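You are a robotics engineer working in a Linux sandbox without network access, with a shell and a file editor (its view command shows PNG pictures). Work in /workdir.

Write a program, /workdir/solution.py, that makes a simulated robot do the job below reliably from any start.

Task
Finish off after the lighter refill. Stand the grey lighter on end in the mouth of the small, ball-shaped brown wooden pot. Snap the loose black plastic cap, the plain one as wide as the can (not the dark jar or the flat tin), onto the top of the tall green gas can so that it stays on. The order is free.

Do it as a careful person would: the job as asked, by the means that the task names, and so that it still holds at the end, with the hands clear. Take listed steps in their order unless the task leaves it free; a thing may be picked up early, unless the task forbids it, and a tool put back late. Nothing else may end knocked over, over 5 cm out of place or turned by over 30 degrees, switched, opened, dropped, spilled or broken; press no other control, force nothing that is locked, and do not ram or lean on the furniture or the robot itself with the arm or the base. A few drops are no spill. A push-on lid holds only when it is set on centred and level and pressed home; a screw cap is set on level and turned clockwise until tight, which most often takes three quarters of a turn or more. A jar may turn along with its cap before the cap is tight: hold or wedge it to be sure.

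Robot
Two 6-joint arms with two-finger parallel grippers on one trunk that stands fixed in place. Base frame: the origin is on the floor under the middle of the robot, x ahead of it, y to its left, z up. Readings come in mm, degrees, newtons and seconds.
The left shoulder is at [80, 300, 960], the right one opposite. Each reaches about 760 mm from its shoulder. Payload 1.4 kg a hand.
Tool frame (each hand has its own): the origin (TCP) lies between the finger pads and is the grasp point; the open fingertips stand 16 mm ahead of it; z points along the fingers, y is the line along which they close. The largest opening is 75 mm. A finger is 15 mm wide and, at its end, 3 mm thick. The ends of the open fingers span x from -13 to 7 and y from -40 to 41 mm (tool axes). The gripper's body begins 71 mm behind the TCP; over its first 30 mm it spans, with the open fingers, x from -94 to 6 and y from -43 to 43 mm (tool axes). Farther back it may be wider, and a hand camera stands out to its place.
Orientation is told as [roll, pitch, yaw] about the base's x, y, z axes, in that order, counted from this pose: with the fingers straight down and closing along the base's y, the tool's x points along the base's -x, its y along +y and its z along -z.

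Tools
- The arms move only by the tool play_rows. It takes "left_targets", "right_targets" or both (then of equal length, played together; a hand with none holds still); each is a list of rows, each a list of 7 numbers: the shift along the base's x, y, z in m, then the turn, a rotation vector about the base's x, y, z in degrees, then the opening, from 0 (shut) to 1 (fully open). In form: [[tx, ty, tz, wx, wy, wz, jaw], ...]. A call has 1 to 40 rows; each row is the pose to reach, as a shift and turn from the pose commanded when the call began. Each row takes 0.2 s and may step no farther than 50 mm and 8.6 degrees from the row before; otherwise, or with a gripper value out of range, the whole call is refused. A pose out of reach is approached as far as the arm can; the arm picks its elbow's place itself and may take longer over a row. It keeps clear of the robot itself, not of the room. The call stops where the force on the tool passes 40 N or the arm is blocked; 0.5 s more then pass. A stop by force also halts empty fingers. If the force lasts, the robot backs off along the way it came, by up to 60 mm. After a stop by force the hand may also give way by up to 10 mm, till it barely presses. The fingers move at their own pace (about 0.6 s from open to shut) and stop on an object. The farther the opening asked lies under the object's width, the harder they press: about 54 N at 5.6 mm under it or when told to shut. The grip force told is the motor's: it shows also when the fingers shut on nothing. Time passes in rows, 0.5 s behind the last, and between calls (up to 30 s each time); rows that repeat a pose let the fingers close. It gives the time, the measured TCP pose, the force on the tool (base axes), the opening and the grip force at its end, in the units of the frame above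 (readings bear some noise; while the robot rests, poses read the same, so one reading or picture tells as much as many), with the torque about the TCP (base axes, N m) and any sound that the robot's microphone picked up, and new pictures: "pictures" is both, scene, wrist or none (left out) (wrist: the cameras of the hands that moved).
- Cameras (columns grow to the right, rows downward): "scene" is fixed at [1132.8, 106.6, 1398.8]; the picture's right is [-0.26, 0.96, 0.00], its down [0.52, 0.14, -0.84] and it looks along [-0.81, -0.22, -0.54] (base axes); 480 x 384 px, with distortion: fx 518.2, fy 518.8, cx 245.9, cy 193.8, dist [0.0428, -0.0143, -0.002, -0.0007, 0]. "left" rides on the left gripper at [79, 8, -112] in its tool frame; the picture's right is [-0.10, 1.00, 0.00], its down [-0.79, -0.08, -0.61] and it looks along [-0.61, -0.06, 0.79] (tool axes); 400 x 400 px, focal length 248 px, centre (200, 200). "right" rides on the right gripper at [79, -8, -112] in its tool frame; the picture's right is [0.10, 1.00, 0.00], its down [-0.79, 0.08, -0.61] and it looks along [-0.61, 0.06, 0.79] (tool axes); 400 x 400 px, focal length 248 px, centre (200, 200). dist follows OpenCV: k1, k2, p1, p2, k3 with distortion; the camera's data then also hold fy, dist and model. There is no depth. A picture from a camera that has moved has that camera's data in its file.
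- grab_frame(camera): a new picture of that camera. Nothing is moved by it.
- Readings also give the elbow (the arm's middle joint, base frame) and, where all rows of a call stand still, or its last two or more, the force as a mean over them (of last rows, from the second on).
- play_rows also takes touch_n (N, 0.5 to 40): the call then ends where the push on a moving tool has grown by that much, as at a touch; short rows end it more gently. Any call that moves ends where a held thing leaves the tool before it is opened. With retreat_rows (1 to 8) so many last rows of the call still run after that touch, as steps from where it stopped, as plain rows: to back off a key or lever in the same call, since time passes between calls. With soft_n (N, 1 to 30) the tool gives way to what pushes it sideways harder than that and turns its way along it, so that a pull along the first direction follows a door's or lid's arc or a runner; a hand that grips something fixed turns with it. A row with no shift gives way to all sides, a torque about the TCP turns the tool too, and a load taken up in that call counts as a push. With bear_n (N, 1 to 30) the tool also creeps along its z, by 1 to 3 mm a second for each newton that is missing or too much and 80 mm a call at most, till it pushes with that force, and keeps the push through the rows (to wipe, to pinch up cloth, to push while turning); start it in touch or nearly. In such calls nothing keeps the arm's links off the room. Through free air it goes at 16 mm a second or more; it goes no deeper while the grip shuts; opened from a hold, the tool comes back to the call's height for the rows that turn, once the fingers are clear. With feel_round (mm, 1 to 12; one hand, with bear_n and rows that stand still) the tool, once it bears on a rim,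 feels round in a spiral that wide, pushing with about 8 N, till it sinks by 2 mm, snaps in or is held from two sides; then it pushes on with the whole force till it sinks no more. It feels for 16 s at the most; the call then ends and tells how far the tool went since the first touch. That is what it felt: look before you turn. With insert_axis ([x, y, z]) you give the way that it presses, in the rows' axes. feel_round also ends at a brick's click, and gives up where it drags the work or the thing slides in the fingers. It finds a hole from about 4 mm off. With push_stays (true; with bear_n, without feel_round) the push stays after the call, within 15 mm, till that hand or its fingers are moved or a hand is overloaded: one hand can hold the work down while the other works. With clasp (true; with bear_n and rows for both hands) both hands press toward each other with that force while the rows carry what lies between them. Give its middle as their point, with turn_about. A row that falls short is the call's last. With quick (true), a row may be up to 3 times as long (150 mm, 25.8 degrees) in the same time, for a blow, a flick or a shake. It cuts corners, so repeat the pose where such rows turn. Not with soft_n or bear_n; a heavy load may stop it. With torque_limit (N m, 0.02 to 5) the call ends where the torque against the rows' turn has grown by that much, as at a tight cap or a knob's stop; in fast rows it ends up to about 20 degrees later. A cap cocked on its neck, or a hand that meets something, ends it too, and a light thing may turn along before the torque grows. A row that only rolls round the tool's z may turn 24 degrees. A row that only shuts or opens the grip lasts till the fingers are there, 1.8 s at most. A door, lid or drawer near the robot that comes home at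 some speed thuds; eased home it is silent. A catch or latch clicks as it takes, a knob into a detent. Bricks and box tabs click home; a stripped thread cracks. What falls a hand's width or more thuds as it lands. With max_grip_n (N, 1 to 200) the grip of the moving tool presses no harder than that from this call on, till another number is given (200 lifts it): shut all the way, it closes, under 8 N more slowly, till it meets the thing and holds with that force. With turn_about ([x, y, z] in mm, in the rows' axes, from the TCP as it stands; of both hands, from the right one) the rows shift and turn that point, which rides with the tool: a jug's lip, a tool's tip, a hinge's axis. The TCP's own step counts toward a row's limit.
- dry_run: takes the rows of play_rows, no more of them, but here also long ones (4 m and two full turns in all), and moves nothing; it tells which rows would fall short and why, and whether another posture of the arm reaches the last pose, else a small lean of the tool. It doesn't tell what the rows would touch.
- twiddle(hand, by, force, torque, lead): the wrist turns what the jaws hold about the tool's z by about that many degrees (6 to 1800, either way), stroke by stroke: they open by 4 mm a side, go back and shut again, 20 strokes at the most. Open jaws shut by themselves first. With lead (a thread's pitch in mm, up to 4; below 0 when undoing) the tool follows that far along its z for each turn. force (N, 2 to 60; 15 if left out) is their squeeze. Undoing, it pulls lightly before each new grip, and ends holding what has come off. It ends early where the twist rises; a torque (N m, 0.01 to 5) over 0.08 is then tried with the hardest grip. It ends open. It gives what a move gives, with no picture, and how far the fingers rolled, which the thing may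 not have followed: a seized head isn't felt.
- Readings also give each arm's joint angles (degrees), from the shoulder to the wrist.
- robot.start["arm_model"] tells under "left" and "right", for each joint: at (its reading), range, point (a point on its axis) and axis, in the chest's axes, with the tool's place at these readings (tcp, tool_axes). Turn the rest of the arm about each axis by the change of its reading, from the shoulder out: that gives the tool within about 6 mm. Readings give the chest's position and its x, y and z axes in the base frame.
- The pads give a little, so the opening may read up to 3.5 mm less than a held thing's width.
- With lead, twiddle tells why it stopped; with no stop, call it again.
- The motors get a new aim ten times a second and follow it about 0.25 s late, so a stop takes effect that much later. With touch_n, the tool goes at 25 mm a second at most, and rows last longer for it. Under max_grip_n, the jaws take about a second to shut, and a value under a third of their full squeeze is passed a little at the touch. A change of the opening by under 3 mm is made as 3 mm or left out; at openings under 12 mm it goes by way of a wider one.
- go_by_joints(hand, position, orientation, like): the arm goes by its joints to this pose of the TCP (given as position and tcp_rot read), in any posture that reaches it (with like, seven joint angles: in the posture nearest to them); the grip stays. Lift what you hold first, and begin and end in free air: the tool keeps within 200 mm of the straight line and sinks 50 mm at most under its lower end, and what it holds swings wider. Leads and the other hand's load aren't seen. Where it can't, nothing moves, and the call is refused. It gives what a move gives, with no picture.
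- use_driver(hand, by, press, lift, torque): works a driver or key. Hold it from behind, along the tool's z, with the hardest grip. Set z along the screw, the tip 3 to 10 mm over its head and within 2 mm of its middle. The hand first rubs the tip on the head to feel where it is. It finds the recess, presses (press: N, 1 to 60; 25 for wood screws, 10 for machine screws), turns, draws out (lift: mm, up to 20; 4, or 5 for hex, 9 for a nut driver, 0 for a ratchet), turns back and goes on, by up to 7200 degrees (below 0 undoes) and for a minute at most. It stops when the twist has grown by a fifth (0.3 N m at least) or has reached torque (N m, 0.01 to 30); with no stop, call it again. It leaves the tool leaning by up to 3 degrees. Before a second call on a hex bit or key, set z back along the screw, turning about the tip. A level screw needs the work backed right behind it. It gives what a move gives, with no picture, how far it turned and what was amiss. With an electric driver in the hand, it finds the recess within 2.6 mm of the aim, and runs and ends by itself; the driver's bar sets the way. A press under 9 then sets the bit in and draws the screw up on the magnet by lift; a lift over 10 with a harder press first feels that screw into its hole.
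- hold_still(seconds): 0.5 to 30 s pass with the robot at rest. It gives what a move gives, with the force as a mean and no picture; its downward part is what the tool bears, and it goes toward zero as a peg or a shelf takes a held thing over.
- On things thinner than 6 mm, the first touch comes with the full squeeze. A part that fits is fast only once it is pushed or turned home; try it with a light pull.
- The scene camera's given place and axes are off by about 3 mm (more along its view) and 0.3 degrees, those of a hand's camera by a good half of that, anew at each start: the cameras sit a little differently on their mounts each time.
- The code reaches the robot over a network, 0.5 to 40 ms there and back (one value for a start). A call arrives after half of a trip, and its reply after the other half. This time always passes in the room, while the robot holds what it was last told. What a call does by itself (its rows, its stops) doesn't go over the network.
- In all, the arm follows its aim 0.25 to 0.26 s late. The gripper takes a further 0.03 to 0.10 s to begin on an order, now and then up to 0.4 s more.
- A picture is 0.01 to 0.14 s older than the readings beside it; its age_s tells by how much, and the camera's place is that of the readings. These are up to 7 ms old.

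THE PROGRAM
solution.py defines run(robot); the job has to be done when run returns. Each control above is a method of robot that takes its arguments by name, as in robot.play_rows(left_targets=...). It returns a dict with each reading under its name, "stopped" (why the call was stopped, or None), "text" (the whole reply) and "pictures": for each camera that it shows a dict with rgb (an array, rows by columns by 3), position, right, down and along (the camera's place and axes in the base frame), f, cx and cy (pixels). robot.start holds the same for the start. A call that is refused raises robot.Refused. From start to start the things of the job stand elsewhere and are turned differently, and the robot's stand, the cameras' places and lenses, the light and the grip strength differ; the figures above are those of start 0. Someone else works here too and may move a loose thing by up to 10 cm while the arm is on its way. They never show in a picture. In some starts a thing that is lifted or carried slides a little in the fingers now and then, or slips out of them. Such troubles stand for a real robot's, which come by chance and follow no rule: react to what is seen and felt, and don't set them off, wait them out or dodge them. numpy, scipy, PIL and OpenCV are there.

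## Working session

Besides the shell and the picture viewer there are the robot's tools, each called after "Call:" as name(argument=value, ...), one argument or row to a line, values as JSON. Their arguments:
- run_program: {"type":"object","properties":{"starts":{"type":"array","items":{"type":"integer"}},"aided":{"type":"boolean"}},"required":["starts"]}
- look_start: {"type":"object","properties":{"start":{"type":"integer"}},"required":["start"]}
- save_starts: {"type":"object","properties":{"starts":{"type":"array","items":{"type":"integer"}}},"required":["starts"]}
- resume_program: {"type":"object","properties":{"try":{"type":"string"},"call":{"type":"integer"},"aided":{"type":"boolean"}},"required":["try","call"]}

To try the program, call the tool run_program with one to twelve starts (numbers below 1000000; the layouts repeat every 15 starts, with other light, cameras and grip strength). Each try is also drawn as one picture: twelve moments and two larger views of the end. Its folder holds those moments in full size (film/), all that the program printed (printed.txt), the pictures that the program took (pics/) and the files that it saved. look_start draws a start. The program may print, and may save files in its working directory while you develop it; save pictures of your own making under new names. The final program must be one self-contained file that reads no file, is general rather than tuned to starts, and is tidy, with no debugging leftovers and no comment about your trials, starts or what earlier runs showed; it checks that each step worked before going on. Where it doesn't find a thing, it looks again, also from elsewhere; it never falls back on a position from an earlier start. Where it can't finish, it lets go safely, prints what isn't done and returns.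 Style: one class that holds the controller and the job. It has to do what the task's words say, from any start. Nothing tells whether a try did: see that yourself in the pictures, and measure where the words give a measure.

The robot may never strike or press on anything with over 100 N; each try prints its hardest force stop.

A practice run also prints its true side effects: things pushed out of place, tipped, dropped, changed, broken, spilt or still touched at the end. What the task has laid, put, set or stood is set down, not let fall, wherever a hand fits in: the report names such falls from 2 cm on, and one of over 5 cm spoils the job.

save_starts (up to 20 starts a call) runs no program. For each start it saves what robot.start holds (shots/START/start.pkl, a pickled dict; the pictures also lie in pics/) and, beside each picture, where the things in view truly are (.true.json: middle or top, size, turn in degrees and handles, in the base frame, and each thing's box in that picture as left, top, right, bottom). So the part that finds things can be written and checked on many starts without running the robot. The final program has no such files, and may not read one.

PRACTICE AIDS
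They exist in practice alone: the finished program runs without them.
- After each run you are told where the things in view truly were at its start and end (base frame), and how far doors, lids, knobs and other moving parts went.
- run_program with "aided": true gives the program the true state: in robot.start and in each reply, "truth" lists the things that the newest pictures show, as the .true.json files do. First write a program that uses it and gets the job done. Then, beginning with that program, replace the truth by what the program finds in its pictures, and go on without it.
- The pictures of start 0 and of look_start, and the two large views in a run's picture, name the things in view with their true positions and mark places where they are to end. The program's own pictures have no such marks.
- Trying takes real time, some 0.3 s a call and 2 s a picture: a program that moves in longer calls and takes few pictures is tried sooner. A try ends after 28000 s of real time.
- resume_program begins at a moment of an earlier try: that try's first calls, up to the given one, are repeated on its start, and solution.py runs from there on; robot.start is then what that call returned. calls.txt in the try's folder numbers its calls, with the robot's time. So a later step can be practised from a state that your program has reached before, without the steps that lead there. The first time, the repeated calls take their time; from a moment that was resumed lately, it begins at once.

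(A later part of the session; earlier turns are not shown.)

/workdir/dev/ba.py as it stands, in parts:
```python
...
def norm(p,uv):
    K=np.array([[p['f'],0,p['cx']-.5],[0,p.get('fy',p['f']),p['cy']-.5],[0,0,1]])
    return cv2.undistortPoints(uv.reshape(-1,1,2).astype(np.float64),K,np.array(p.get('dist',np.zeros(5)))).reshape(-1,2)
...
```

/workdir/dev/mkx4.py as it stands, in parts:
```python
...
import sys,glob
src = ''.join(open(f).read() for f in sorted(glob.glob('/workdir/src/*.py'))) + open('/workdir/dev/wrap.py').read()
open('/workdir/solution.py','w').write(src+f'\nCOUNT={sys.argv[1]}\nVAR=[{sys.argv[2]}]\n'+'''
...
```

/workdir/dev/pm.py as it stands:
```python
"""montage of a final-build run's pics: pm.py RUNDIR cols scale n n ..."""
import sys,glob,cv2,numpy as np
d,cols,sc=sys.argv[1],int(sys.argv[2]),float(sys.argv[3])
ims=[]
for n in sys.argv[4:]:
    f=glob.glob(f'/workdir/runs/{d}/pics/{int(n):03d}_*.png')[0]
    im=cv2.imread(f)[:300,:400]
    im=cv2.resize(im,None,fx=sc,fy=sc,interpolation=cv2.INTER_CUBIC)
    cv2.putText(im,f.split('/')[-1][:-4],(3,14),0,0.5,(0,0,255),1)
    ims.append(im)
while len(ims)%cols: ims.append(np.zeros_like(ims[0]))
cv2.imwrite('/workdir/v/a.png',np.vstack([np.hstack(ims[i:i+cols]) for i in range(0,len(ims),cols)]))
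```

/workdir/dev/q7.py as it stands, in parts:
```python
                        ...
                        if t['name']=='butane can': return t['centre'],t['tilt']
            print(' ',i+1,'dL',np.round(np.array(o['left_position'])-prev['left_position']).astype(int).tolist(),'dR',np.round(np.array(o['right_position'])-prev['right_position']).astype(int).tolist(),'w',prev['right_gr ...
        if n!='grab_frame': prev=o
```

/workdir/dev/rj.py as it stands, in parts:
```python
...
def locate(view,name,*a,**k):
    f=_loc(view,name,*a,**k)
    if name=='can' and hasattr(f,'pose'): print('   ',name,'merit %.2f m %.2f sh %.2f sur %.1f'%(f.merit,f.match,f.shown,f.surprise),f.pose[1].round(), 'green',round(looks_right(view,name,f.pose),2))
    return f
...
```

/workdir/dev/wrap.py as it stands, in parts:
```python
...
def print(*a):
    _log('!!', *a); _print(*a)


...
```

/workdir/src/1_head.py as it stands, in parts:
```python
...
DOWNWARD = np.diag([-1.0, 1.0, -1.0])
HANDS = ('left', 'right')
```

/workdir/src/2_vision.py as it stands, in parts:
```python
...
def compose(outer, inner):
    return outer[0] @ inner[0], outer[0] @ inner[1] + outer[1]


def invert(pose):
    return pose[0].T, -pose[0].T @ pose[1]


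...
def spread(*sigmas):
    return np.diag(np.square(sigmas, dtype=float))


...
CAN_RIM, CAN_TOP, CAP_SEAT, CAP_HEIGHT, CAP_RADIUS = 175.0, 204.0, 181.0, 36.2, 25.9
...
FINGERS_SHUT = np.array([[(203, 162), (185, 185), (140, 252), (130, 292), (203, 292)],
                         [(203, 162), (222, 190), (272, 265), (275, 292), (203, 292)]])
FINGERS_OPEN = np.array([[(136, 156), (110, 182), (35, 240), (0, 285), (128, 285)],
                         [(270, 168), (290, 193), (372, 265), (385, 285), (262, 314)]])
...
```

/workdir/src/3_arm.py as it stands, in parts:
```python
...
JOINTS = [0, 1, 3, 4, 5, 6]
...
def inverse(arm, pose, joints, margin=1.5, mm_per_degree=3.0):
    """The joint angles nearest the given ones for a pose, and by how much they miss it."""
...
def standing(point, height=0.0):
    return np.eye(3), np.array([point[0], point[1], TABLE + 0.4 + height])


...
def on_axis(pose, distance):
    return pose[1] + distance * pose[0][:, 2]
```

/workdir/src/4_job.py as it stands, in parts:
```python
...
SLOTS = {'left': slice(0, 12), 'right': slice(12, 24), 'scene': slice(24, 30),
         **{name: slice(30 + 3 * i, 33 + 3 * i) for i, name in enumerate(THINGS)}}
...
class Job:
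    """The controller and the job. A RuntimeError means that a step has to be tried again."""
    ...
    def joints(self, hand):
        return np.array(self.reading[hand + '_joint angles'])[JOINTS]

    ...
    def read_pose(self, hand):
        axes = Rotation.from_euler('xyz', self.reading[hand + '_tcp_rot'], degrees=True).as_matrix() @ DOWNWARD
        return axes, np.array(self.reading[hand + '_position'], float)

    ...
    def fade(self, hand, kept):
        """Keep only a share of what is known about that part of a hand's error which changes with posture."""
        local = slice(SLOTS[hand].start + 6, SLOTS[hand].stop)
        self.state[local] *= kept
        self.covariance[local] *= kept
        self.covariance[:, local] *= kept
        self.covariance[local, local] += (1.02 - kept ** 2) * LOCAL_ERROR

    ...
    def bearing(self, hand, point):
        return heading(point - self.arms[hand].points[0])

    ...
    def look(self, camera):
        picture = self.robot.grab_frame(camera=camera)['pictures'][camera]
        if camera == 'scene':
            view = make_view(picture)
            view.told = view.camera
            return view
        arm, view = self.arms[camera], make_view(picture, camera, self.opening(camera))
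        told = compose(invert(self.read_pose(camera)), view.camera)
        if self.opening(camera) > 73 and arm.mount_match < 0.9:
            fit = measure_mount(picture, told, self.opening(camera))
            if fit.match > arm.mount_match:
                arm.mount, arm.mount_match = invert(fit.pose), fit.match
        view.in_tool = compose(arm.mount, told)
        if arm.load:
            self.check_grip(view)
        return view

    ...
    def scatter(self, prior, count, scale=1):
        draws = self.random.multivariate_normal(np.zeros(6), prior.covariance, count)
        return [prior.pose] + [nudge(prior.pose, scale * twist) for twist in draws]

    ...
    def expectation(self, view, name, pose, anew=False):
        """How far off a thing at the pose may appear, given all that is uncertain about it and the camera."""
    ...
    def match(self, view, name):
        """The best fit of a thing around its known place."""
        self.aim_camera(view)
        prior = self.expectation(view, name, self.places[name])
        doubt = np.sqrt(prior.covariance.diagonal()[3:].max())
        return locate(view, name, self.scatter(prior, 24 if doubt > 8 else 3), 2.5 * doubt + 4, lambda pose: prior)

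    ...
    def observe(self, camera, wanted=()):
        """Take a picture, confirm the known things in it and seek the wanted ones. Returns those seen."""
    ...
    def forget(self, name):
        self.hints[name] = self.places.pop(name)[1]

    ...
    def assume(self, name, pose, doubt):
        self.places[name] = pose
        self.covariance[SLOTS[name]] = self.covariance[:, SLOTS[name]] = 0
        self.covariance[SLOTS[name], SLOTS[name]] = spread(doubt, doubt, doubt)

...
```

```bash
cd /workdir; cat dev/mkt.py | head -60; echo ------; cat mk.sh; echo -----; cat dev/wrap.py; echo ----; cat dev/ed.py; echo; sed -n 100,130p runs/072_start565022/calls.txt | tr '\n' ';'
```

```text
"""mkt.py run "[(gap_extra,[N,...]),...]" : tap experiment to resume just before the tap; prints the call to resume at"""
import sys,pickle,numpy as np
L=pickle.load(open(f'/workdir/runs/{sys.argv[1]}/calls.pkl','rb'))
i,k=next((i,k) for i,(n,k,o) in enumerate(L['calls']) if k.get('quick'))
rows=np.array(k['left_targets']); print('resume at',i); print(rows.round(3))
per=(rows[1]-rows[0])/9; base=rows[1]-15*per
open('/workdir/solution.py','w').write(f'''
import numpy as np
PER=np.array({per.tolist()}); BASE=np.array({base.tolist()}); PLAN={sys.argv[2]}
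def run(robot):
    def truth():
        T={{t['name']:t for t in robot.grab_frame(camera='scene')['truth']}}
        return np.array(T['paper tissue strip']['own_corners'])[:,:2],np.array(T['butane can']['centre'][:2]),T['butane can']['yaw']
    a=truth(); out=[]; up=np.array([0,0,.001,0,0,0,0])
    for gap,forces in PLAN:
        if gap: robot.play_rows(left_targets=[(up*gap).tolist()]*2)
        o=robot.play_rows(left_targets=[(BASE+PER*f-up*gap).tolist() for f in forces]+[(up*0).tolist(),(up*(12-gap)).tolist(),(up*(12-gap)).tolist()],quick=True)
        s=('SNAP' if 'snap' in str(o.get('heard')) else '')+(' STOP' if o['stopped'] else '')
        if o['stopped']: out.append(f'{{gap}}{{forces}} {{s}}'); break
        robot.play_rows(left_targets=[(up*-6).tolist(),(up*-12).tolist(),(up*-12).tolist()])
        b=truth(); out.append(f'{{gap}}{{forces}} c{{np.linalg.norm(a[0]-b[0],axis=1).max():.0f}}/{{np.linalg.norm(a[1]-b[1]):.0f}}/{{b[2]-a[2]:.0f}} {{s}}'); a=b
    print('; '.join(out))
''')
------
#!/bin/sh
cd /workdir
if [ "$1" = final ]; then cat src/*.py > solution.py; else cat src/*.py dev/wrap.py > solution.py; fi
python3 -m py_compile solution.py && (python3 -m pyflakes solution.py 2>/dev/null | grep -v redefinition; true)
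-----


# ---- dev wrapper
import pickle as _pk, time as _time, traceback as _tb
_NAMES = {'can': 'butane can', 'cap': 'can cap', 'pot': 'small wooden pot', 'lighter': 'pocket lighter', 'torch': 'pocket torch'}
_LOG = []
def _log(*a):
    _LOG.append(' '.join(str(x) for x in a))
def _r(v, n=1):
    return np.round(np.array(v, float), n).tolist()


class _Rob:
    def __init__(s, robot):
        s.r, s.start, s.Refused, s.calls, s.truth, s.t = robot, robot.start, robot.Refused, [], {}, 0
        s.note(robot.start)
    def note(s, o):
        for t in o.get('truth') or []:
            s.truth[t['name']] = t
        s.t = o.get('t', s.t)
    def __getattr__(s, name):
        def call(**k):
            o = getattr(s.r, name)(**k)
            s.calls.append((name, k, o)); s.note(o)
            if name != 'grab_frame':
                h = 'left' if 'left_targets' in k else 'right'
                rows = k.get(h + '_targets') or []
                _log(f'#{len(s.calls)} t={s.t} {name} {h} n={len(rows)}', {a: b for a, b in k.items() if 'targets' not in a} or '', o[h + '_position'], o[h + '_tcp_rot'], 'w', o[h + '_grip_width'], 'F', o[h + '_force'], o['stopped'] or '', o.get('heard') or '')
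            return o
        return call


class Dev(Job):
    def __init__(s, robot):
        s.shots = []; s.moves = []
        super().__init__(robot)
    def look(s, camera):
        s._ov = []
        s.shots.append([len(s.robot.calls) + 1, camera, None, s._ov])
        v = super().look(camera)
        s.shots[-1][2] = np.clip(np.square(v.image) - 8, 0, 255).astype(np.uint8)
        return v
    def draw(s, view, name, fit, ok):
        if hasattr(fit, 'pose'):
            s._ov.append((name, ok, fit.merit, [project(view, p)[0] for _, p, _ in outline(view, view.shapes[name], fit.pose)]))
    def tr(s, name):
        t = s.robot.truth.get(_NAMES[name])
        return t
    def say(s, how, view, name, ok):
        fit = _LAST[0]
        msg = f'   [{len(s.robot.calls)} {view.hand or "scene"}] {how} {name} {"ok" if ok else "NO"} merit {fit.merit:.2f}'
        if hasattr(fit, 'pose'):
            msg += f' m {fit.match:.2f} sh {fit.shown:.2f} sur {fit.surprise:.1f} tw {_r(fit.twist[3:])}'
        if name in s.places:
            p = s.places[name]
            c = on_axis(p, BULK[name][1] / 2)
            msg += f' at {_r(c)}'
            if name == 'lighter': msg += f' hd {heading(p[0][:, 2]):.1f}'
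            t = s.tr(name)
            if t and 'centre' in t:
                msg += f' err {_r((c - t["centre"])[:2])} true {t["centre"]} tilt {t.get("tilt")}'
                if name == 'lighter': msg += f' {t["yaw"] + 90}'
        if how == 'search' or name == s.focus or s.focus is None and (ok or fit.shown > 0.15) and name != "torch": _log(msg)
    def track(s, view, name):
        ok = super().track(view, name); s.say('track', view, name, ok); s._ov.append((name, ok) + _LAST[1]); return ok
    def search(s, view, name, *a, **k):
        ok = super().search(view, name, *a, **k); s.say('search', view, name, ok); s._ov.append((name, ok) + _LAST[1]); return ok
    def drive(s, paths, **k):
        j0 = {h: s.joints(h) for h in paths}
        try:
            return super().drive(paths, **k)
        finally:
            for hand, path in paths.items():
                arm = s.arms[hand]
                _LOG[-1] += f' | miss {_r(twist_between(forward(arm, path[-1])[0], forward(arm, s.joints(hand))[0])[3:])}'
                s.moves.append((hand, j0[hand], path[-1], s.joints(hand), len(path), k))
    def check_cap(s, hand):
        _log('== check_cap')
        try:
            return super().check_cap(hand)
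        finally:
            _log(f'   ONCAN {s.capped} merit {_LAST[0].merit:.2f}')
    focus = None
    def watch(s, hand, name, *a, **k):
        s.focus = name
        try:
            return super().watch(hand, name, *a, **k)
        finally:
            s.focus = None
    def check_grip(s, view):
        arm = s.arms[view.hand]; name = arm.load; seat = arm.seat
        try:
            return super().check_grip(view)
        finally:
            fit = _LAST[0]; s._ov.append((name, fit.merit > .45) + _LAST[1])
            _log(f'   [{len(s.robot.calls)}] grip {name} merit {fit.merit:.2f}', f'steady {_PREV[0].merit:.2f}', f'tw {_r(fit.twist)}' if hasattr(fit, 'pose') else '', 'SLID' if arm.seat is not seat else '', 'foot', _r(arm.grip[1]), 'pitch', _r(np.degrees(np.arctan2(-arm.grip[0][0, 2], -arm.grip[0][2, 2]))), s.trs(name, compose(s.tool(view.hand), arm.grip)))
    def trs(s, name, p):
        t = s.tr(name)
        return f'err {_r(on_axis(p, BULK[name][1] / 2) - t["centre"])} true {t["centre"]} tilt {t["tilt"]}' if t else ''


def _trace(name):
    def f(s, *a, **k):
        _log('==', name, [x for x in a if isinstance(x, str)])
        return getattr(Job, name)(s, *a, **k)
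    setattr(Dev, name, f)
for _n in 'find take release fetch_cap seat_cap press_cap tap fetch_lighter seek_spots set_down let_go check_lighter lay_lighter stand_lighter settle overlook recover review'.split():
    if hasattr(Job, _n): _trace(_n)

_LAST = [None, None]; _PREV = [None]
_locate = locate
def locate(view, name, *a, **k):
    _PREV[0] = _LAST[0]
    fit = _LAST[0] = _locate(view, name, *a, **k)
    _LAST[1] = (fit.merit, [project(view, p)[0] for _, p, _ in outline(view, view.shapes[name], fit.pose)] if hasattr(fit, 'pose') else [])
    return fit

_print = print
def print(*a):
    _log('!!', *a); _print(*a)


def run(robot):
    rob = _Rob(robot); job = Dev(rob); t0 = _time.process_time()
    try:
        job.run()
        job.observe('scene')
    except Exception:
        print(_tb.format_exc())
    finally:
        _print('t', rob.t, 'calls', len(rob.calls), 'pics', len(job.shots), 'cpu', round(_time.process_time() - t0))
        open('log.txt', 'w').write('\n'.join(_LOG) + '\n')
        _pk.dump(dict(start=robot.start, calls=rob.calls, moves=job.moves), open('calls.pkl', 'wb'))
        _pk.dump(job.shots, open('shots.pkl', 'wb'))
----
V='/workdir/src/2_vision.py'; J='/workdir/src/4_job.py'; A='/workdir/src/3_arm.py'; W='/workdir/dev/wrap.py'; H='/workdir/src/1_head.py'
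def sub(f,a,b,n=1):
    s=open(f).read(); assert a in s,(f,a); open(f,'w').write(s.replace(a,b) if n==0 else s.replace(a,b,n))
def method(name,new,f=J,indent='    '):
    """replace a def by new text"""
    import re
    s=open(f).read(); m=re.search(r'^%sdef %s\(.*?(?=^\n(%s(def |#|@)|\n|\S)|\Z)'%(indent,name,indent),s,re.S|re.M); assert m,name
    open(f,'w').write(s[:m.start()]+new.lstrip('\n')+s[m.end()+(0 if new.strip() else 1):])

100 169.6 s grab_frame;101 172.0 s play_rows;102 172.1 s grab_frame;103 178.9 s play_rows;104 178.9 s grab_frame;105 182.0 s play_rows;106 182.0 s grab_frame;107 185.1 s play_rows;108 185.1 s grab_frame;109 186.7 s play_rows;110 189.4 s play_rows;111 190.8 s play_rows;112 195.5 s play_rows;113 200.1 s play_rows;114 202.0 s play_rows;115 202.0 s grab_frame;116 209.4 s play_rows;117 210.3 s play_rows;118 217.4 s play_rows;119 221.4 s play_rows;120 221.4 s grab_frame;121 223.0 s play_rows;122 226.7 s play_rows;123 226.7 s grab_frame;124 229.4 s play_rows;125 229.4 s grab_frame;126 230.9 s play_rows;127 230.9 s grab_frame;128 237.7 s play_rows;129 237.7 s grab_frame;130 240.8 s play_rows;
```

```bash
cd /workdir; cat dev/mock.py
```

```text
"""kinematic mock: planning test with faked vision. mock.py n seed [move]"""
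from lib import *
import json,time,traceback,lib,os
LAY=[]
for s in range(15):
    T={}
    for f in glob.glob(f'/workdir/shots/{s}/pics/*scene*.true.json'):
        d=json.load(open(f)); d=d if isinstance(d,list) else next(v for v in d.values() if isinstance(v,list))
        T.update({t['name']:t for t in d})
    LAY.append((np.array(T['butane can']['centre'][:2],float),np.array(T['small wooden pot']['centre'][:2],float)))
class Rob:
    Refused=KeyError
    def __init__(s,lay,rng,move):
        s.start=pickle.load(open(f'/workdir/shots/{lay}/start.pkl','rb')); s.rd=dict(s.start); s.rng=rng
        s.arms={h:make_arm(s.start,h) for h in HANDS}; s.q={h:a.home.copy() for h,a in s.arms.items()}
        for a in s.arms.values(): a.limits=a.range
        s.cmd={h:forward(a,a.home)[0] for h,a in s.arms.items()}
        C=Job(s).covariance; s.off={h:rng.multivariate_normal(np.zeros(6),C[:6,:6]*.8) for h in HANDS}
        can,pot=LAY[lay]; s.edge=can[0]-69; s.held={}; s.rows=0; s.calls=0; s.snap=False; s.worst=(99,'')
        s.T={'can':standing(can),'pot':standing(pot),'cap':standing(can+[101,-163]),'torch':standing(can+[166,-96]),'lighter':lying(can+[-61,-71.5],5,LIGHTER_HALF)}
        s.note=''
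        if move:
            name=move if move in s.T else rng.choice(['can','cap','pot','lighter'])
            for _ in range(200):
                d=rng.uniform(50,100)*along(rng.uniform(0,360)); p=(turn([0,0,rng.normal()*25])@s.T[name][0],s.T[name][1]+d); c=on_axis(p,BULK[name][1]/2)
                if min(c[0],p[1][0])>s.edge+30 and all(np.hypot(*(c-on_axis(q,BULK[n][1]/2))[:2])>68 for n,q in s.T.items() if n!=name): break
            s.T[name]=p; s.note=f'{name}->{c[:2].round()}'
        s.update()
    def true(s,h): return forward(s.arms[h],s.q[h]+s.off[h])[0]
    def update(s):
        for h in HANDS:
            p=forward(s.arms[h],s.q[h])[0]; s.rd[h+'_position']=p[1]; s.rd[h+'_tcp_rot']=Rotation.from_matrix(p[0]@DOWNWARD).as_euler('xyz',degrees=True); s.rd[h+'_joint angles']=np.insert(s.q[h],2,0)
            if h in s.held: s.T[s.held[h][0]]=compose(s.true(h),s.held[h][1])
        s.rd['stopped']=None
    def hold_still(s,**k): return dict(s.rd)
    def play_rows(s,max_grip_n=None,quick=False,**k):
        if len(k)==2:
            assert len(k['left_targets'])==len(k['right_targets']),'unequal rows'; s.two=True
            for a,b in k.items(): o=s.play_rows(max_grip_n,quick,**{a:b})
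            return o
        (key,rows),=k.items(); h=key[:-8]; o=s.cmd[h]; s.calls+=1; s.rd['heard']=None
        assert len(rows)<=40,'too many rows'
        for r in rows:
            p=nudge(o,np.r_[r[3:6],np.array(r[:3])*1000]); t=twist_between(s.cmd[h],p); assert np.linalg.norm(t[:3])<8.6*(1+2*quick) and np.linalg.norm(t[3:])<50*(1+2*quick)
            s.cmd[h]=p; q=inverse(s.arms[h],p,s.q[h],0)[0]; s.rows+=1
            s.q[h]=np.clip(s.q[h],q-PLAY,q+PLAY); s.update(); w=r[6]*75; tp=s.true(h)
            if h in s.held and w>GRIP_WIDTH[s.held[h][0]][0]:
                n=s.held.pop(h)[0]; P=s.T[n]
                if n=='cap' and P[1][2]>900: s.T[n]=standing(s.T['can'][1],CAP_SEAT); assert np.hypot(*(P[1]-s.T[n][1])[:2])<8
                elif abs(P[0][2,2])<.5: s.T[n]=lying(P[1],heading(P[0][:,2]),LIGHTER_HALF if n=='lighter' else CAP_RADIUS)
            elif h not in s.held and w==0:
                for n in ('cap','lighter'):
                    l=compose(invert(s.T[n]),(tp[0],tp[0]@PAD+tp[1]))[1]
                    if np.hypot(*l[:2])<14 and 0<l[2]<BULK[n][1]-3 and max_grip_n and max_grip_n<100: s.held[h]=(n,compose(invert(tp),s.T[n]))
                tip=tp[0]@[5,0,16]+tp[1]
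                if quick: s.snap=True; s.rd['heard']='snap'
            if w==0 and h not in s.held and tp[1][2]<880 and np.hypot(*(tp[1]-s.T['can'][1])[:2])<20: w=52
            s.rd[h+'_grip_width']=w=({'cap':49,'lighter':23}[s.held[h][0]] if h in s.held else w)
            B=hand_balls(h,w); B[:,:3]=B[:,:3]@tp[0].T+tp[1]
            if not quick:
                A=[]
                for g in HANDS:
                    b=hand_balls(g,s.rd[g+'_grip_width'])[::3]; pg,_,pts=forward(s.arms[g],s.q[g]); b[:,:3]=b[:,:3]@pg[0].T+pg[1]; A.append(np.r_[b,np.c_[np.linspace(*pts[2:4],6),np.full(6,42)]])
                s.near=min(getattr(s,'near',999),(np.linalg.norm(A[0][:,None,:3]-A[1][None,:,:3],axis=2)-A[0][:,None,3]-A[1][None,:,3]).min())
            for n in ('can','torch','pot'):
                c=clearance(B,s.T[n][1],BULK[n][0],TABLE+BULK[n][1]-(13 if n=='can' else 0))
                if not(n=='can' and s.T['cap'][1][2]>900): s.worst=min(s.worst,(round(c),n))
        return dict(s.rd)
class M(Job):
    def look(s,camera):
        if camera=='scene': return SimpleNamespace(shapes={},hand=None,told=(np.eye(3),np.array([1133,107,1399.])))
        a=s.arms[camera]
        if a.load: a.grip=a.seat=s.robot.held[camera][1]
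        return SimpleNamespace(shapes={},hand=camera,in_tool=(np.eye(3),LENS))
    blind=False; nblind=0
    def watch(s,hand,name):
        s.blind=name if s.nblind<int(os.environ.get('NB',2)) and s.robot.rng.random()<float(os.environ.get('BLIND',0)) else None
        if s.blind: s.nblind+=1; s.robot.note+=f' blind:{name}@'+'>'.join(f.name for f in traceback.extract_stack() if f.name in 'take seat_cap stand_lighter press_cap holding_can settle check_cap lay_lighter'.split())
        try: return super().watch(hand,name)
        finally: s.blind=False
    def fake(s,view,name,prior):
        P=s.robot.T[name]
        if s.blind==name: return None
        if view.hand:
            l=compose(invert(s.robot.true(view.hand)),P); d=on_axis(l,BULK[name][1]/2)-LENS
            if d@SIGHT/np.linalg.norm(d)<.72 or np.linalg.norm(d)>520: return None
            P=compose(s.tool(view.hand),l)
        if name!='lighter': P=(turn([0,0,heading(prior.pose[0][:,0])-heading(P[0][:,0])])@P[0],P[1]) if abs(P[0][2,2])>.7 else P
        t=twist_between(prior.pose,P); Rr=spread(3,3,3 if name=='lighter' else 100,1,1,1) if view.hand else spread(3,3,100,4,4,4)
        K=prior.covariance@np.linalg.inv(prior.covariance+Rr); 
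        return SimpleNamespace(prior=prior,twist=K@t,covariance=prior.covariance-K@prior.covariance,surprise=np.sqrt(t@np.linalg.solve(prior.covariance+Rr,t)))
    def match(s,view,name): return SimpleNamespace(merit=1 if name=="cap" else 0,shown=1)
    def track(s,view,name):
        s.aim_camera(view); f=s.fake(view,name,s.expectation(view,name,s.places[name]))
        if f and f.surprise<6: s.learn(name,f); return True
        return False
    def search(s,view,name,*a,**k):
        s.aim_camera(view); f=s.fake(view,name,s.expectation(view,name,s.robot.T[name],anew=True))
        if f and s.holder(name) is None: s.learn(name,f); return True
        return False
def bare(view,xs,ys):
    R=CUR[0]; X,Y=np.meshgrid(xs,ys,indexing='ij'); y0=R.T['torch'][1][1]-17
    return np.minimum.reduce([X-R.edge,y0-140-Y,Y-y0+440,np.hypot(X-R.T['pot'][1][0],Y-R.T['pot'][1][1])-42]).clip(0)
CUR=[None]; lib.bare_table=bare; lib.mouth_light=lambda *a:float(np.hypot(*(CUR[0].T['lighter'][1]-CUR[0].T['pot'][1])[:2])<10 and not CUR[0].held); lib.shoulder_hidden=lambda *a:CUR[0].T["cap"][1][2]>900
def one(a):
    i,seed,move=a; out=[]; lib.print=lambda *a:a[0]=='MOUTH' or out.append(' '.join(map(str,a)))
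    R=CUR[0]=Rob(i%15,np.random.default_rng(i+1000*seed),move); j=M(R); t=time.process_time()
    try: j.run()
    except Exception: out.append(traceback.format_exc()[-500:])
    e=R.T['lighter'][1]-R.T['pot'][1]; ok=R.snap and np.hypot(*e[:2])<6 and R.T['lighter'][0][2,2]>.98
    if not ok or (out and not os.environ.get('BLIND')) or R.near<2 or not hasattr(R,'two') or R.worst[0]<1 or seed==0: return f'{i} {"ok" if ok else "FAIL"} {R.note} {"" if hasattr(R,"two") else "ONEHAND"} can {R.T["can"][1][:2].round()} pot {R.T["pot"][1][:2].round()} rows {R.rows} calls {R.calls} cpu {time.process_time()-t:.0f} {R.worst} arms {R.near:.0f} {out[:4]}'
if __name__=='__main__':
    from multiprocessing import Pool
    n,seed=int(sys.argv[1]),int(sys.argv[2]); move=sys.argv[3] if len(sys.argv)>3 else None
    print('\n'.join(filter(None,Pool(2).map(one,[(i,seed,move) for i in range(n)],1))))
```

```bash
cd /workdir; cat > dev/ck.py <<'E'
"""cap tilt on the can, replayed from the pics of any run: ck.py glob ..."""
import sys,pickle,json,cv2,glob,numpy as np
src=''.join(open(f).read() for f in sorted(glob.glob('/workdir/src/*.py')))
exec(src)
def campose(p): return Rotation.from_matrix(np.array([p['right'],p['down'],p['along']]).T).as_matrix(),np.array(p['position'],float)
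def load(f):
    p=json.load(open(f[:-4]+'.json')); p['rgb']=cv2.imread(f)[:,:,::-1]; return p
def width(p,hand):
    g=p['rgb'].mean(2)[:,::1 if hand=='right' else -1]; sc=[]
    for w in (0,49,75):
        m=np.zeros(g.shape,np.uint8)
        for f in FINGERS_SHUT+(FINGERS_OPEN-FINGERS_SHUT)*w/75: cv2.fillPoly(m,[f.astype(np.int32)],1)
        m[275:]=0; sc.append(np.percentile(g[cv2.erode(m,np.ones((9,9)))>0],80))
    return (0,49,75.1)[int(np.argmin(sc))]
def one(D):
    st=int(D.split('start')[-1]); start=pickle.load(open(f'/workdir/shots/{st%15}/start.pkl','rb'))
    class R:
        Refused=KeyError
        def grab_frame(s,camera): return {'pictures':{camera:s.pic}}
    rob=R(); rob.start=start; job=Job(rob)
    cit={h:compose(invert(job.read_pose(h)),campose(start['pictures'][h])) for h in HANDS}
    def setpic(p,hand,w):
        rob.pic=p
        pose=compose(campose(p),invert(cit[hand])); arm=job.arms[hand]; j0=job.joints(hand)
        j=inverse(arm,pose,np.r_[job.bearing(hand,pose[1]),arm.home[1:]],-20)[0]
        r=dict(job.reading); a=np.zeros(7); a[JOINTS]=j
        r[hand+'_joint angles']=a; r[hand+'_position']=pose[1]; r[hand+'_tcp_rot']=Rotation.from_matrix(pose[0]@DOWNWARD.T).as_euler('xyz',degrees=True); r[hand+'_grip_width']=w
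        job.reading=r; job.fade(hand,np.exp(-np.linalg.norm(j-j0)/60))
    rob.pic=load(D+'/pics/001_scene.png'); job.observe('scene',['can','pot','cap','torch'])
    out=[]; last=75; high=False
    for f in sorted(glob.glob(D+'/pics/*_left.png'))[1:]:
        p=load(f); w=width(p,'left'); setpic(p,'left',w); z=job.reading['left_position'][2]
        if w==49 and 'cap' in job.places: job.forget('cap')
        if w==49 and z>920: high=True
        if high and w>70: job.capped=True
        if job.capped and last==0 and w>70: job.covariance[SLOTS['can'],SLOTS['can']]+=spread(2,6,6)
        last=w; job.arms['left'].mount_match=1
        seen=job.observe('left',['can'] if 'can' not in job.places else [])
        if job.capped and w>70 and 'can' in seen: out.append(f[-12:-9]+' '+MEASURE(job))
    return D[14:].replace('_start',':')+' '+' | '.join(out)
def MEASURE(job):
    job.assume('cap',standing(job.places['can'][1],CAP_SEAT),1.0); m=job.match(job.view,'cap'); seat=job.places['cap']
    prior=job.expectation(job.view,'cap',seat); del job.places['cap']
    loose=SimpleNamespace(pose=seat,covariance=prior.covariance+spread(6,6,0,2,2,0))
    f=locate(job.view,'cap',job.scatter(loose,8),10,lambda pose:loose)
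    top=on_axis(f.pose,CAP_HEIGHT)-on_axis(seat,CAP_HEIGHT)
    return f'{m.merit:.2f}>{f.merit:.2f} t{np.degrees(np.arccos(f.pose[0][2,2])):.1f} o{np.hypot(*top[:2]):.1f}'
if __name__=='__main__':
    from multiprocessing import Pool
    print('\n'.join(Pool(2).map(one,[d for g in sys.argv[1:] for d in sorted(glob.glob('/workdir/runs/'+g))],1)))
E
cd dev; time OMP_NUM_THREADS=1 python3 ck.py '072*' '064*' 2>&1 | cut -c1-420
```

```text
072:28273 118 0.79>0.79 t0.8 o2.3 | 121 0.68>0.71 t3.7 o1.8 | 144 0.79>0.81 t2.7 o3.3
072:406534 113 0.85>0.85 t0.4 o0.5 | 115 0.70>0.77 t3.8 o1.1 | 151 0.63>0.64 t2.5 o1.3 | 154 0.63>0.65 t7.4 o9.8 | 156 0.73>0.74 t2.4 o1.4 | 176 0.77>0.77 t1.5 o1.4
072:524677 119 0.84>0.85 t0.5 o1.4 | 122 0.58>0.62 t3.4 o0.3 | 143 0.62>0.65 t2.7 o1.3 | 148 0.65>0.67 t1.7 o1.1 | 177 0.75>0.75 t1.3 o1.5
072:565022 115 0.71>0.94 t9.1 o9.9 | 118 0.66>0.75 t7.6 o9.8 | 139 0.41>0.56 t11.0 o12.6 | 145 0.61>0.86 t11.7 o12.9 | 168 0.52>0.71 t10.9 o12.3 | 174 0.57>0.80 t11.1 o12.0 | 196 0.60>0.84 t11.0 o12.7 | 202 0.63>0.78 t9.7 o11.6 | 212 0.68>0.90 t10.7 o11.9 | 215 0.63>0.86 t10.6 o12.6 | 225 0.66>0.86 t10.6 o13.4 | 230 0.61>0.90 t10.6 o13.3 | 240 0.68>0.92 t10.7 o11.4 | 243 0.70>0.92 t10.9 o11.6 | 253 0.70>0.88 t9.8 o12
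072:643611 114 0.92>0.92 t1.1 o1.0 | 116 0.78>0.79 t3.6 o2.0 | 140 0.78>0.77 t1.4 o1.2
072:746813 106 0.86>0.86 t0.6 o0.3 | 109 0.80>0.78 t3.5 o2.3 | 132 0.78>0.78 t1.2 o1.6
072:822789 107 0.85>0.85 t0.7 o0.6 | 109 0.66>0.74 t3.8 o2.0 | 131 0.72>0.72 t1.5 o1.2
072:90476 104 0.93>0.93 t0.3 o0.3 | 106 0.81>0.79 t2.6 o1.2 | 128 0.69>0.72 t2.0 o0.9 | 133 0.75>0.76 t3.2 o1.6 | 154 0.73>0.76 t1.4 o0.7
064:137732 133 0.31>0.32 t2.6 o5.6
064:215056 102 0.84>0.84 t0.5 o0.7 | 105 0.74>0.76 t2.8 o1.5 | 126 0.76>0.75 t1.0 o1.0
064:279101 106 0.87>0.86 t0.7 o1.0 | 109 0.67>0.70 t1.5 o0.6 | 135 0.75>0.76 t1.3 o1.3
064:31574 106 0.73>0.81 t1.2 o1.5 | 109 0.80>0.79 t3.1 o2.0 | 132 0.74>0.74 t1.2 o1.5
064:412104 111 0.92>0.91 t0.8 o0.5 | 113 0.76>0.78 t2.6 o0.7 | 137 0.78>0.80 t2.4 o2.8 | 143 0.75>0.74 t2.1 o0.4 | 168 0.71>0.71 t1.6 o1.3
064:483075 098 0.84>0.85 t0.6 o1.3 | 101 0.80>0.87 t3.0 o1.2 | 125 0.79>0.82 t2.1 o1.7
064:542065 097 0.84>0.84 t0.8 o0.3 | 100 0.63>0.71 t4.4 o2.5 | 121 0.69>0.70 t2.3 o1.0
064:617585 103 0.86>0.86 t0.3 o0.6 | 106 0.76>0.79 t2.9 o0.3 | 129 0.76>0.77 t1.3 o1.5
064:634534 105 0.87>0.87 t0.6 o0.7 | 107 0.77>0.78 t2.8 o2.1 | 129 0.74>0.74 t2.0 o2.0
064:690223 099 0.88>0.88 t0.8 o0.1 | 101 0.75>0.82 t3.7 o1.6 | 125 0.71>0.72 t1.4 o1.2
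064:919422 114 0.83>0.84 t5.5 o0.9 | 117 0.71>0.73 t1.9 o1.3 | 138 0.78>0.78 t2.0 o1.7
064:985867 106 0.85>0.85 t0.5 o0.4 | 109 0.75>0.74 t2.7 o1.8 | 130 0.78>0.76 t1.4 o1.2
real	1m5.884s
user	1m58.256s
sys	0m5.799s
```

```bash
cd /workdir; cat > /tmp/m.py <<'E'
import glob,cv2,numpy as np
L=[('072_start565022',111,115),('072_start28273',0,118),('072_start406534',0,113),('072_start524677',0,119),('072_start643611',0,114),('072_start746813',0,106),('072_start822789',0,107),('072_start90476',0,104)]
rows=[[],[]]
for d,_,n in L:
    fs=sorted(glob.glob(f'/workdir/runs/{d}/pics/*_left.png')); i=[int(f[-12:-9]) for f in fs].index(n)
    for r,(f,y) in enumerate(((fs[i-1],150),(fs[i],120))):
        im=cv2.imread(f)[y-60:y+60,140:260]; im=(255*(im/255.)**0.7).astype(np.uint8)[::-1,::-1]
        im=cv2.resize(im,None,fx=3.2,fy=3.2,interpolation=cv2.INTER_CUBIC); cv2.putText(im,d[9:]+' '+f[-12:-9],(3,14),0,0.5,(0,0,255),1); rows[r].append(im)
cv2.imwrite('/workdir/v/a.png',np.vstack([np.hstack(rows[0][:4]),np.hstack(rows[1][:4]),np.hstack(rows[0][4:]),np.hstack(rows[1][4:])]))
E
python3 /tmp/m.py
```

```text
(no output)
```

View /workdir/v/a.png

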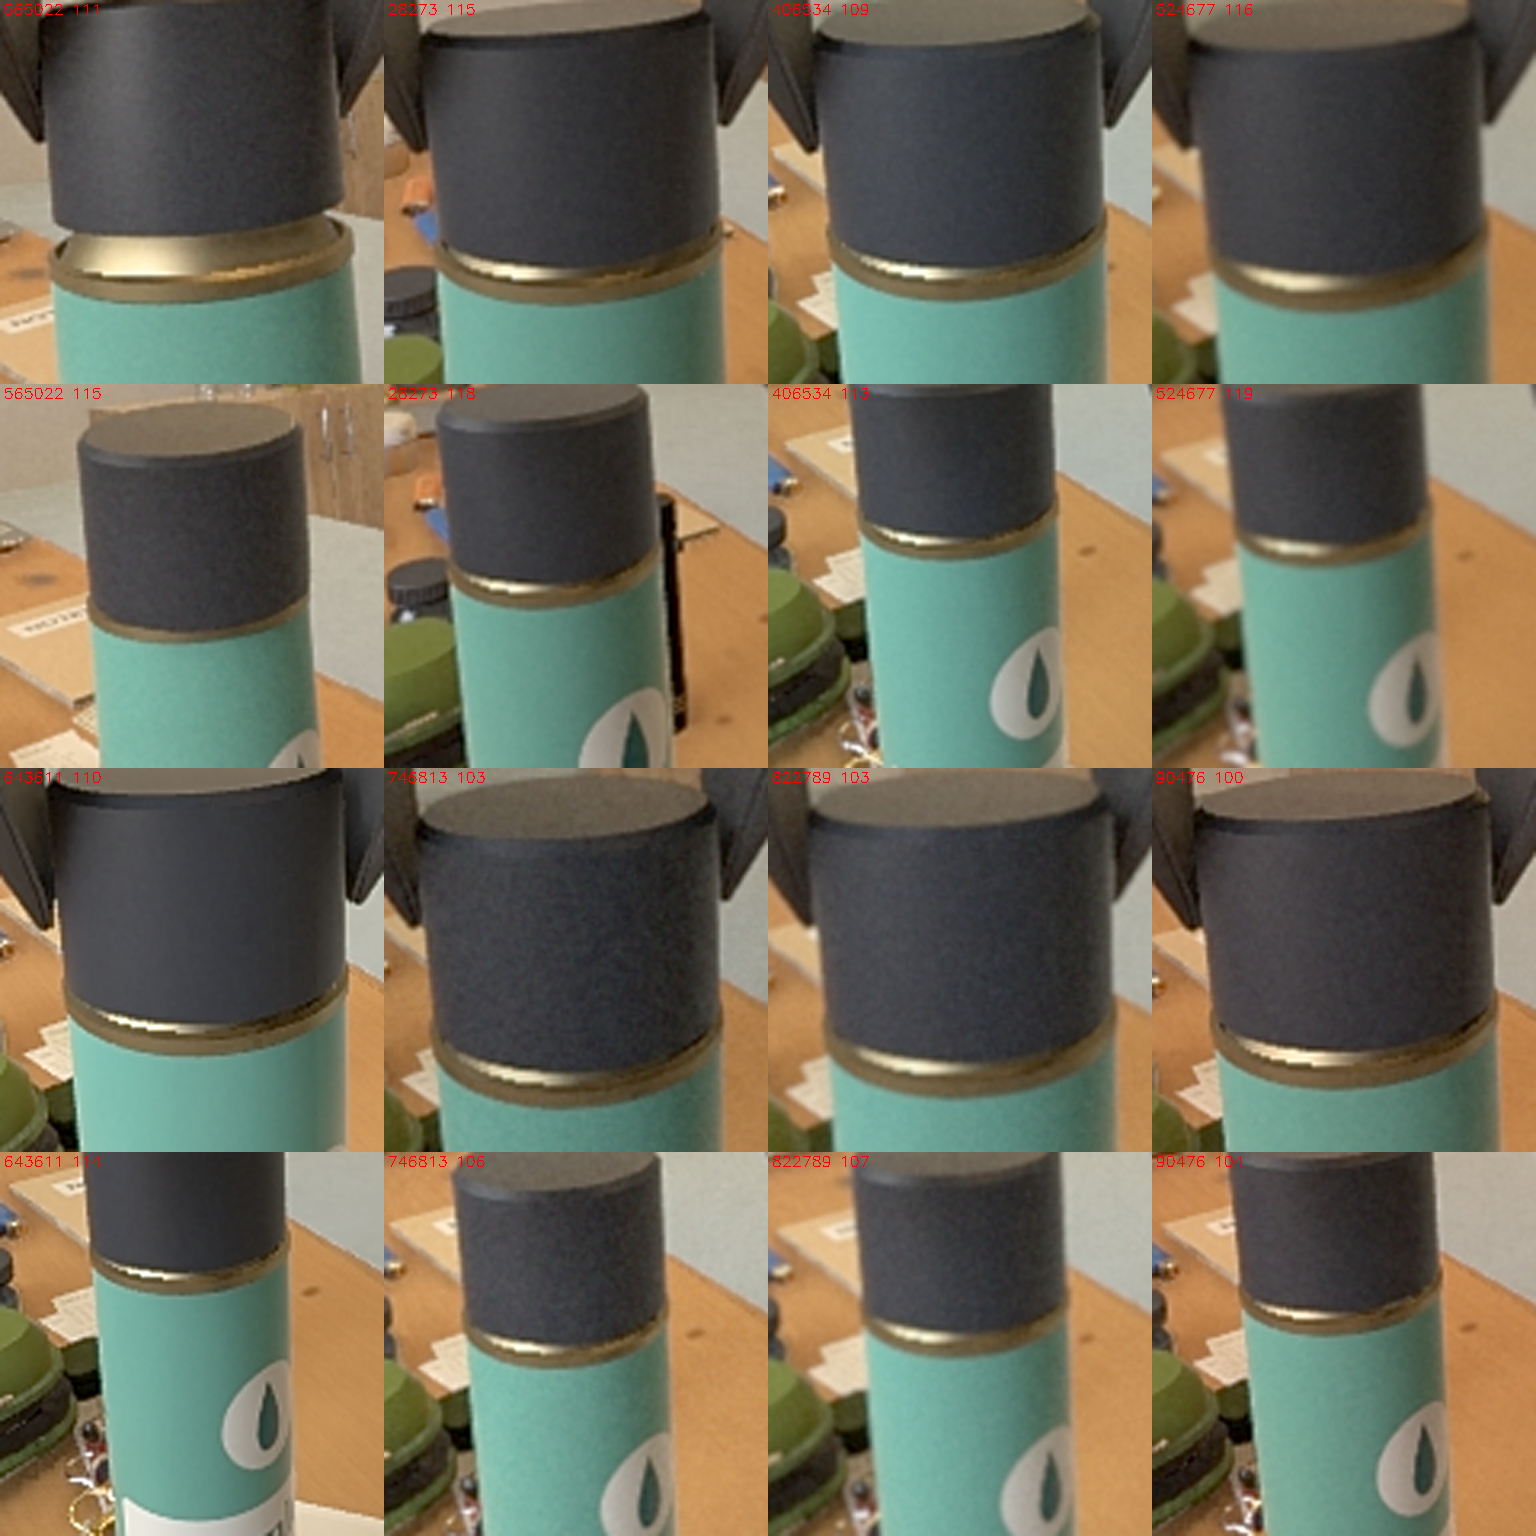

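```bash
cd /workdir; cat > /tmp/p.py <<'E'
import sys,pickle,json,glob,numpy as np
exec(''.join(open(f).read() for f in sorted(glob.glob('/workdir/src/*.py'))))
def campose(p): return Rotation.from_matrix(np.array([p['right'],p['down'],p['along']]).T).as_matrix(),np.array(p['position'],float)
for d,n in [('072_start565022',115),('072_start28273',118),('072_start643611',114),('072_start90476',104)]:
    st=int(d.split('start')[1]); start=pickle.load(open(f'/workdir/shots/{st%15}/start.pkl','rb'))
    job=Job(SimpleNamespace(start=start)); cit=compose(invert(job.read_pose('left')),campose(start['pictures']['left'])); arm=job.arms['left']
    fs=sorted(glob.glob(f'/workdir/runs/{d}/pics/*_left.json')); i=[int(f[-13:-10]) for f in fs].index(n); print(d)
    for f in fs[i-8:i+1]:
        pose=compose(campose(json.load(open(f))),invert(cit)); j=inverse(arm,pose,np.r_[job.bearing('left',pose[1]),arm.home[1:]],-20)[0]
        print('  ',f[-13:-10],pose[1].round(1),'pitch',round(np.degrees(np.arccos(-pose[0][2,2])),1),j.round(1))
print(arm.range)
E
python3 /tmp/p.py; sed -n 82,100p runs/072_start565022/calls.txt | tr '\n' ';'; cat runs/072_start565022/pics/111_left.json
```

```text
072_start565022
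   096 [ 463.4   88.2 1003.7] pitch 49.4 [ 27.3   6.8 103.6  20.3  88.9  -0.3]
   098 [509.1  68.8 992. ] pitch 50.3 [27.  17.2 94.  18.5 89.1 -0.8]
   101 [506.3  65.2 981.4] pitch 50.8 [27.4 17.1 96.9 15.3 88.8 -1. ]
   103 [503.3  68.  976.7] pitch 49.6 [27.4 17.1 97.3 16.  89.1 -1.3]
   105 [502.3  69.5 962.7] pitch 48.7 [27.3 17.9 98.9 14.4 88.9 -1.3]
   107 [502.4  69.8 961.2] pitch 48.7 [27.2 18.  99.  14.3 88.8 -1.3]
   109 [504.2  69.4 964.3] pitch 49.4 [27.1 17.8 99.1 13.7 88.8 -0.9]
   111 [506.2  66.7 962. ] pitch 50.3 [27.2 18.1 99.7 11.9 88.7 -0.8]
   115 [460.7  92.8 987.8] pitch 50.8 [ 26.9   5.5 109.4  14.3  88.6  -1. ]
072_start28273
   098 [ 6.477e+02 -8.000e-01  8.259e+02] pitch 46.1 [27.  69.2 41.3 23.4 89.5 -0.1]
   102 [ 499.6  171.9 1017.3] pitch 46.4 [16.1  9.1 96.  28.5 89.7  0.2]
   104 [ 548.9  162.2 1008.5] pitch 47.1 [15.9 19.8 84.9 28.1 90.3 -0.1]
   106 [546.5 163.  992.4] pitch 45.8 [15.8 20.4 87.  26.8 89.9 -1. ]
   109 [547.7 164.3 980.3] pitch 45.7 [15.5 20.9 89.  24.5 89.5 -1. ]
   111 [545.6 164.1 980.1] pitch 45.2 [15.7 20.8 88.9 25.1 89.9 -0.7]
   113 [546.7 163.2 981.6] pitch 45.9 [15.6 20.6 89.3 24.3 89.7 -0.6]
   115 [549.3 164.4 976.7] pitch 46.4 [15.3 20.8 90.4 22.4 89.4 -0.5]
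   118 [ 498.6  180.7 1002.5] pitch 46.6 [ 14.9   8.4 100.3  24.7  88.8  -0.7]
072_start643611
   093 [590.8 -56.8 818. ] pitch 41.8 [33.3 66.9 45.4 25.9 88.4  2.4]
   097 [ 448.   128.6 1018.2] pitch 41.8 [23.1  5.3 97.6 35.2 88.8  2.4]
   099 [ 491.7  108.9 1007.8] pitch 41.5 [23.3 16.2 86.8 35.5 88.9  2. ]
   102 [492.1 109.8 992.8] pitch 41.2 [23.  16.5 89.7 32.6 88.4  1.8]
   104 [491.  108.4 986.2] pitch 41.4 [23.3 16.3 91.6 30.7 88.6  1.9]
   106 [488.  111.2 981.4] pitch 40.6 [23.3 16.2 92.4 30.8 89.1  2. ]
   108 [491.1 109.3 983.6] pitch 41.6 [23.3 16.1 92.4 29.8 89.   2.1]
   110 [492.  110.1 975.5] pitch 41.9 [23.1 16.2 94.3 27.6 88.6  1.9]
   114 [438.6 131.7 997.7] pitch 41.5 [ 23.2   3.5 104.1  30.9  88.6   1.9]
072_start90476
   081 [594.  -46.5 784.1] pitch 39.7 [32.4 71.  43.9 25.5 88.1  0.9]
   085 [598.4 -49.7 811.6] pitch 40.6 [32.4 70.1 39.8 29.4 88.   1. ]
   089 [ 451.4  128.2 1012.6] pitch 40.6 [23.   7.  96.4 36.  88.6  1.3]
   091 [500.3 116.5 995. ] pitch 40.6 [22.3 18.1 86.8 34.6 89.3  0.6]
   094 [498.8 118.1 983.9] pitch 40.3 [22.  18.  89.3 32.5 88.7  0.2]
   096 [496.7 117.4 981.4] pitch 39.9 [22.  18.  89.7 32.5 88.1  0.2]
   098 [496.9 116.2 974. ] pitch 40.1 [22.2 18.  91.4 30.4 88.4  0.2]
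   100 [497.4 114.7 964.9] pitch 40.1 [22.4 18.5 92.9 28.5 88.5  0.3]
   104 [446.8 138.4 988. ] pitch 39.9 [ 22.    6.  102.8  31.3  88.3   0.4]
[[-148.  -88.    2.  -88.    2. -118.]
 [ 173.  118.  175.   88.  178.  118.]]
82 147.0 s grab_frame;83 148.3 s play_rows;84 148.3 s grab_frame;85 149.9 s play_rows;86 150.0 s grab_frame;87 151.3 s play_rows;88 151.3 s grab_frame;89 152.6 s play_rows;90 152.6 s grab_frame;91 154.1 s play_rows;92 154.1 s grab_frame;93 155.6 s play_rows;94 157.5 s play_rows;95 157.5 s grab_frame;96 164.2 s play_rows;97 164.3 s grab_frame;98 166.2 s play_rows;99 169.5 s play_rows;100 169.6 s grab_frame;{"position": [389.2, 139.6, 972.1], "right": [0.5339, 0.8423, 0.0741], "down": [-0.0086, -0.0822, 0.9966], "along": [0.8455, -0.5327, -0.0367], "f": 248.5, "cx": 200.0, "cy": 200.0, "age_s": 0.045}
```

```bash
cd /workdir; cat runs/072_start406534/printed.txt; ls runs/072_start406534/pics/*.png | sed 's/.*\///;s/.png//' | tail -26 | tr '\n' ' '; python3 dev/pm.py 072_start406534 4 1.0 $(ls runs/072_start406534/pics/*.png | sed 's/.*\///' | cut -c1-3 | awk '$1>=120 && $1<=160' | head -16)
```

```text
Setback: the fingers missed the can.
Setback: the can is not where it was.
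103_left 105_left 107_left 109_left 113_left 115_left 119_left 121_left 124_right 126_right 128_right 130_right 133_right 135_right 137_right 139_right 141_right 151_left 154_left 156_left 159_left 161_left 164_right 166_right 168_right 176_left 
```

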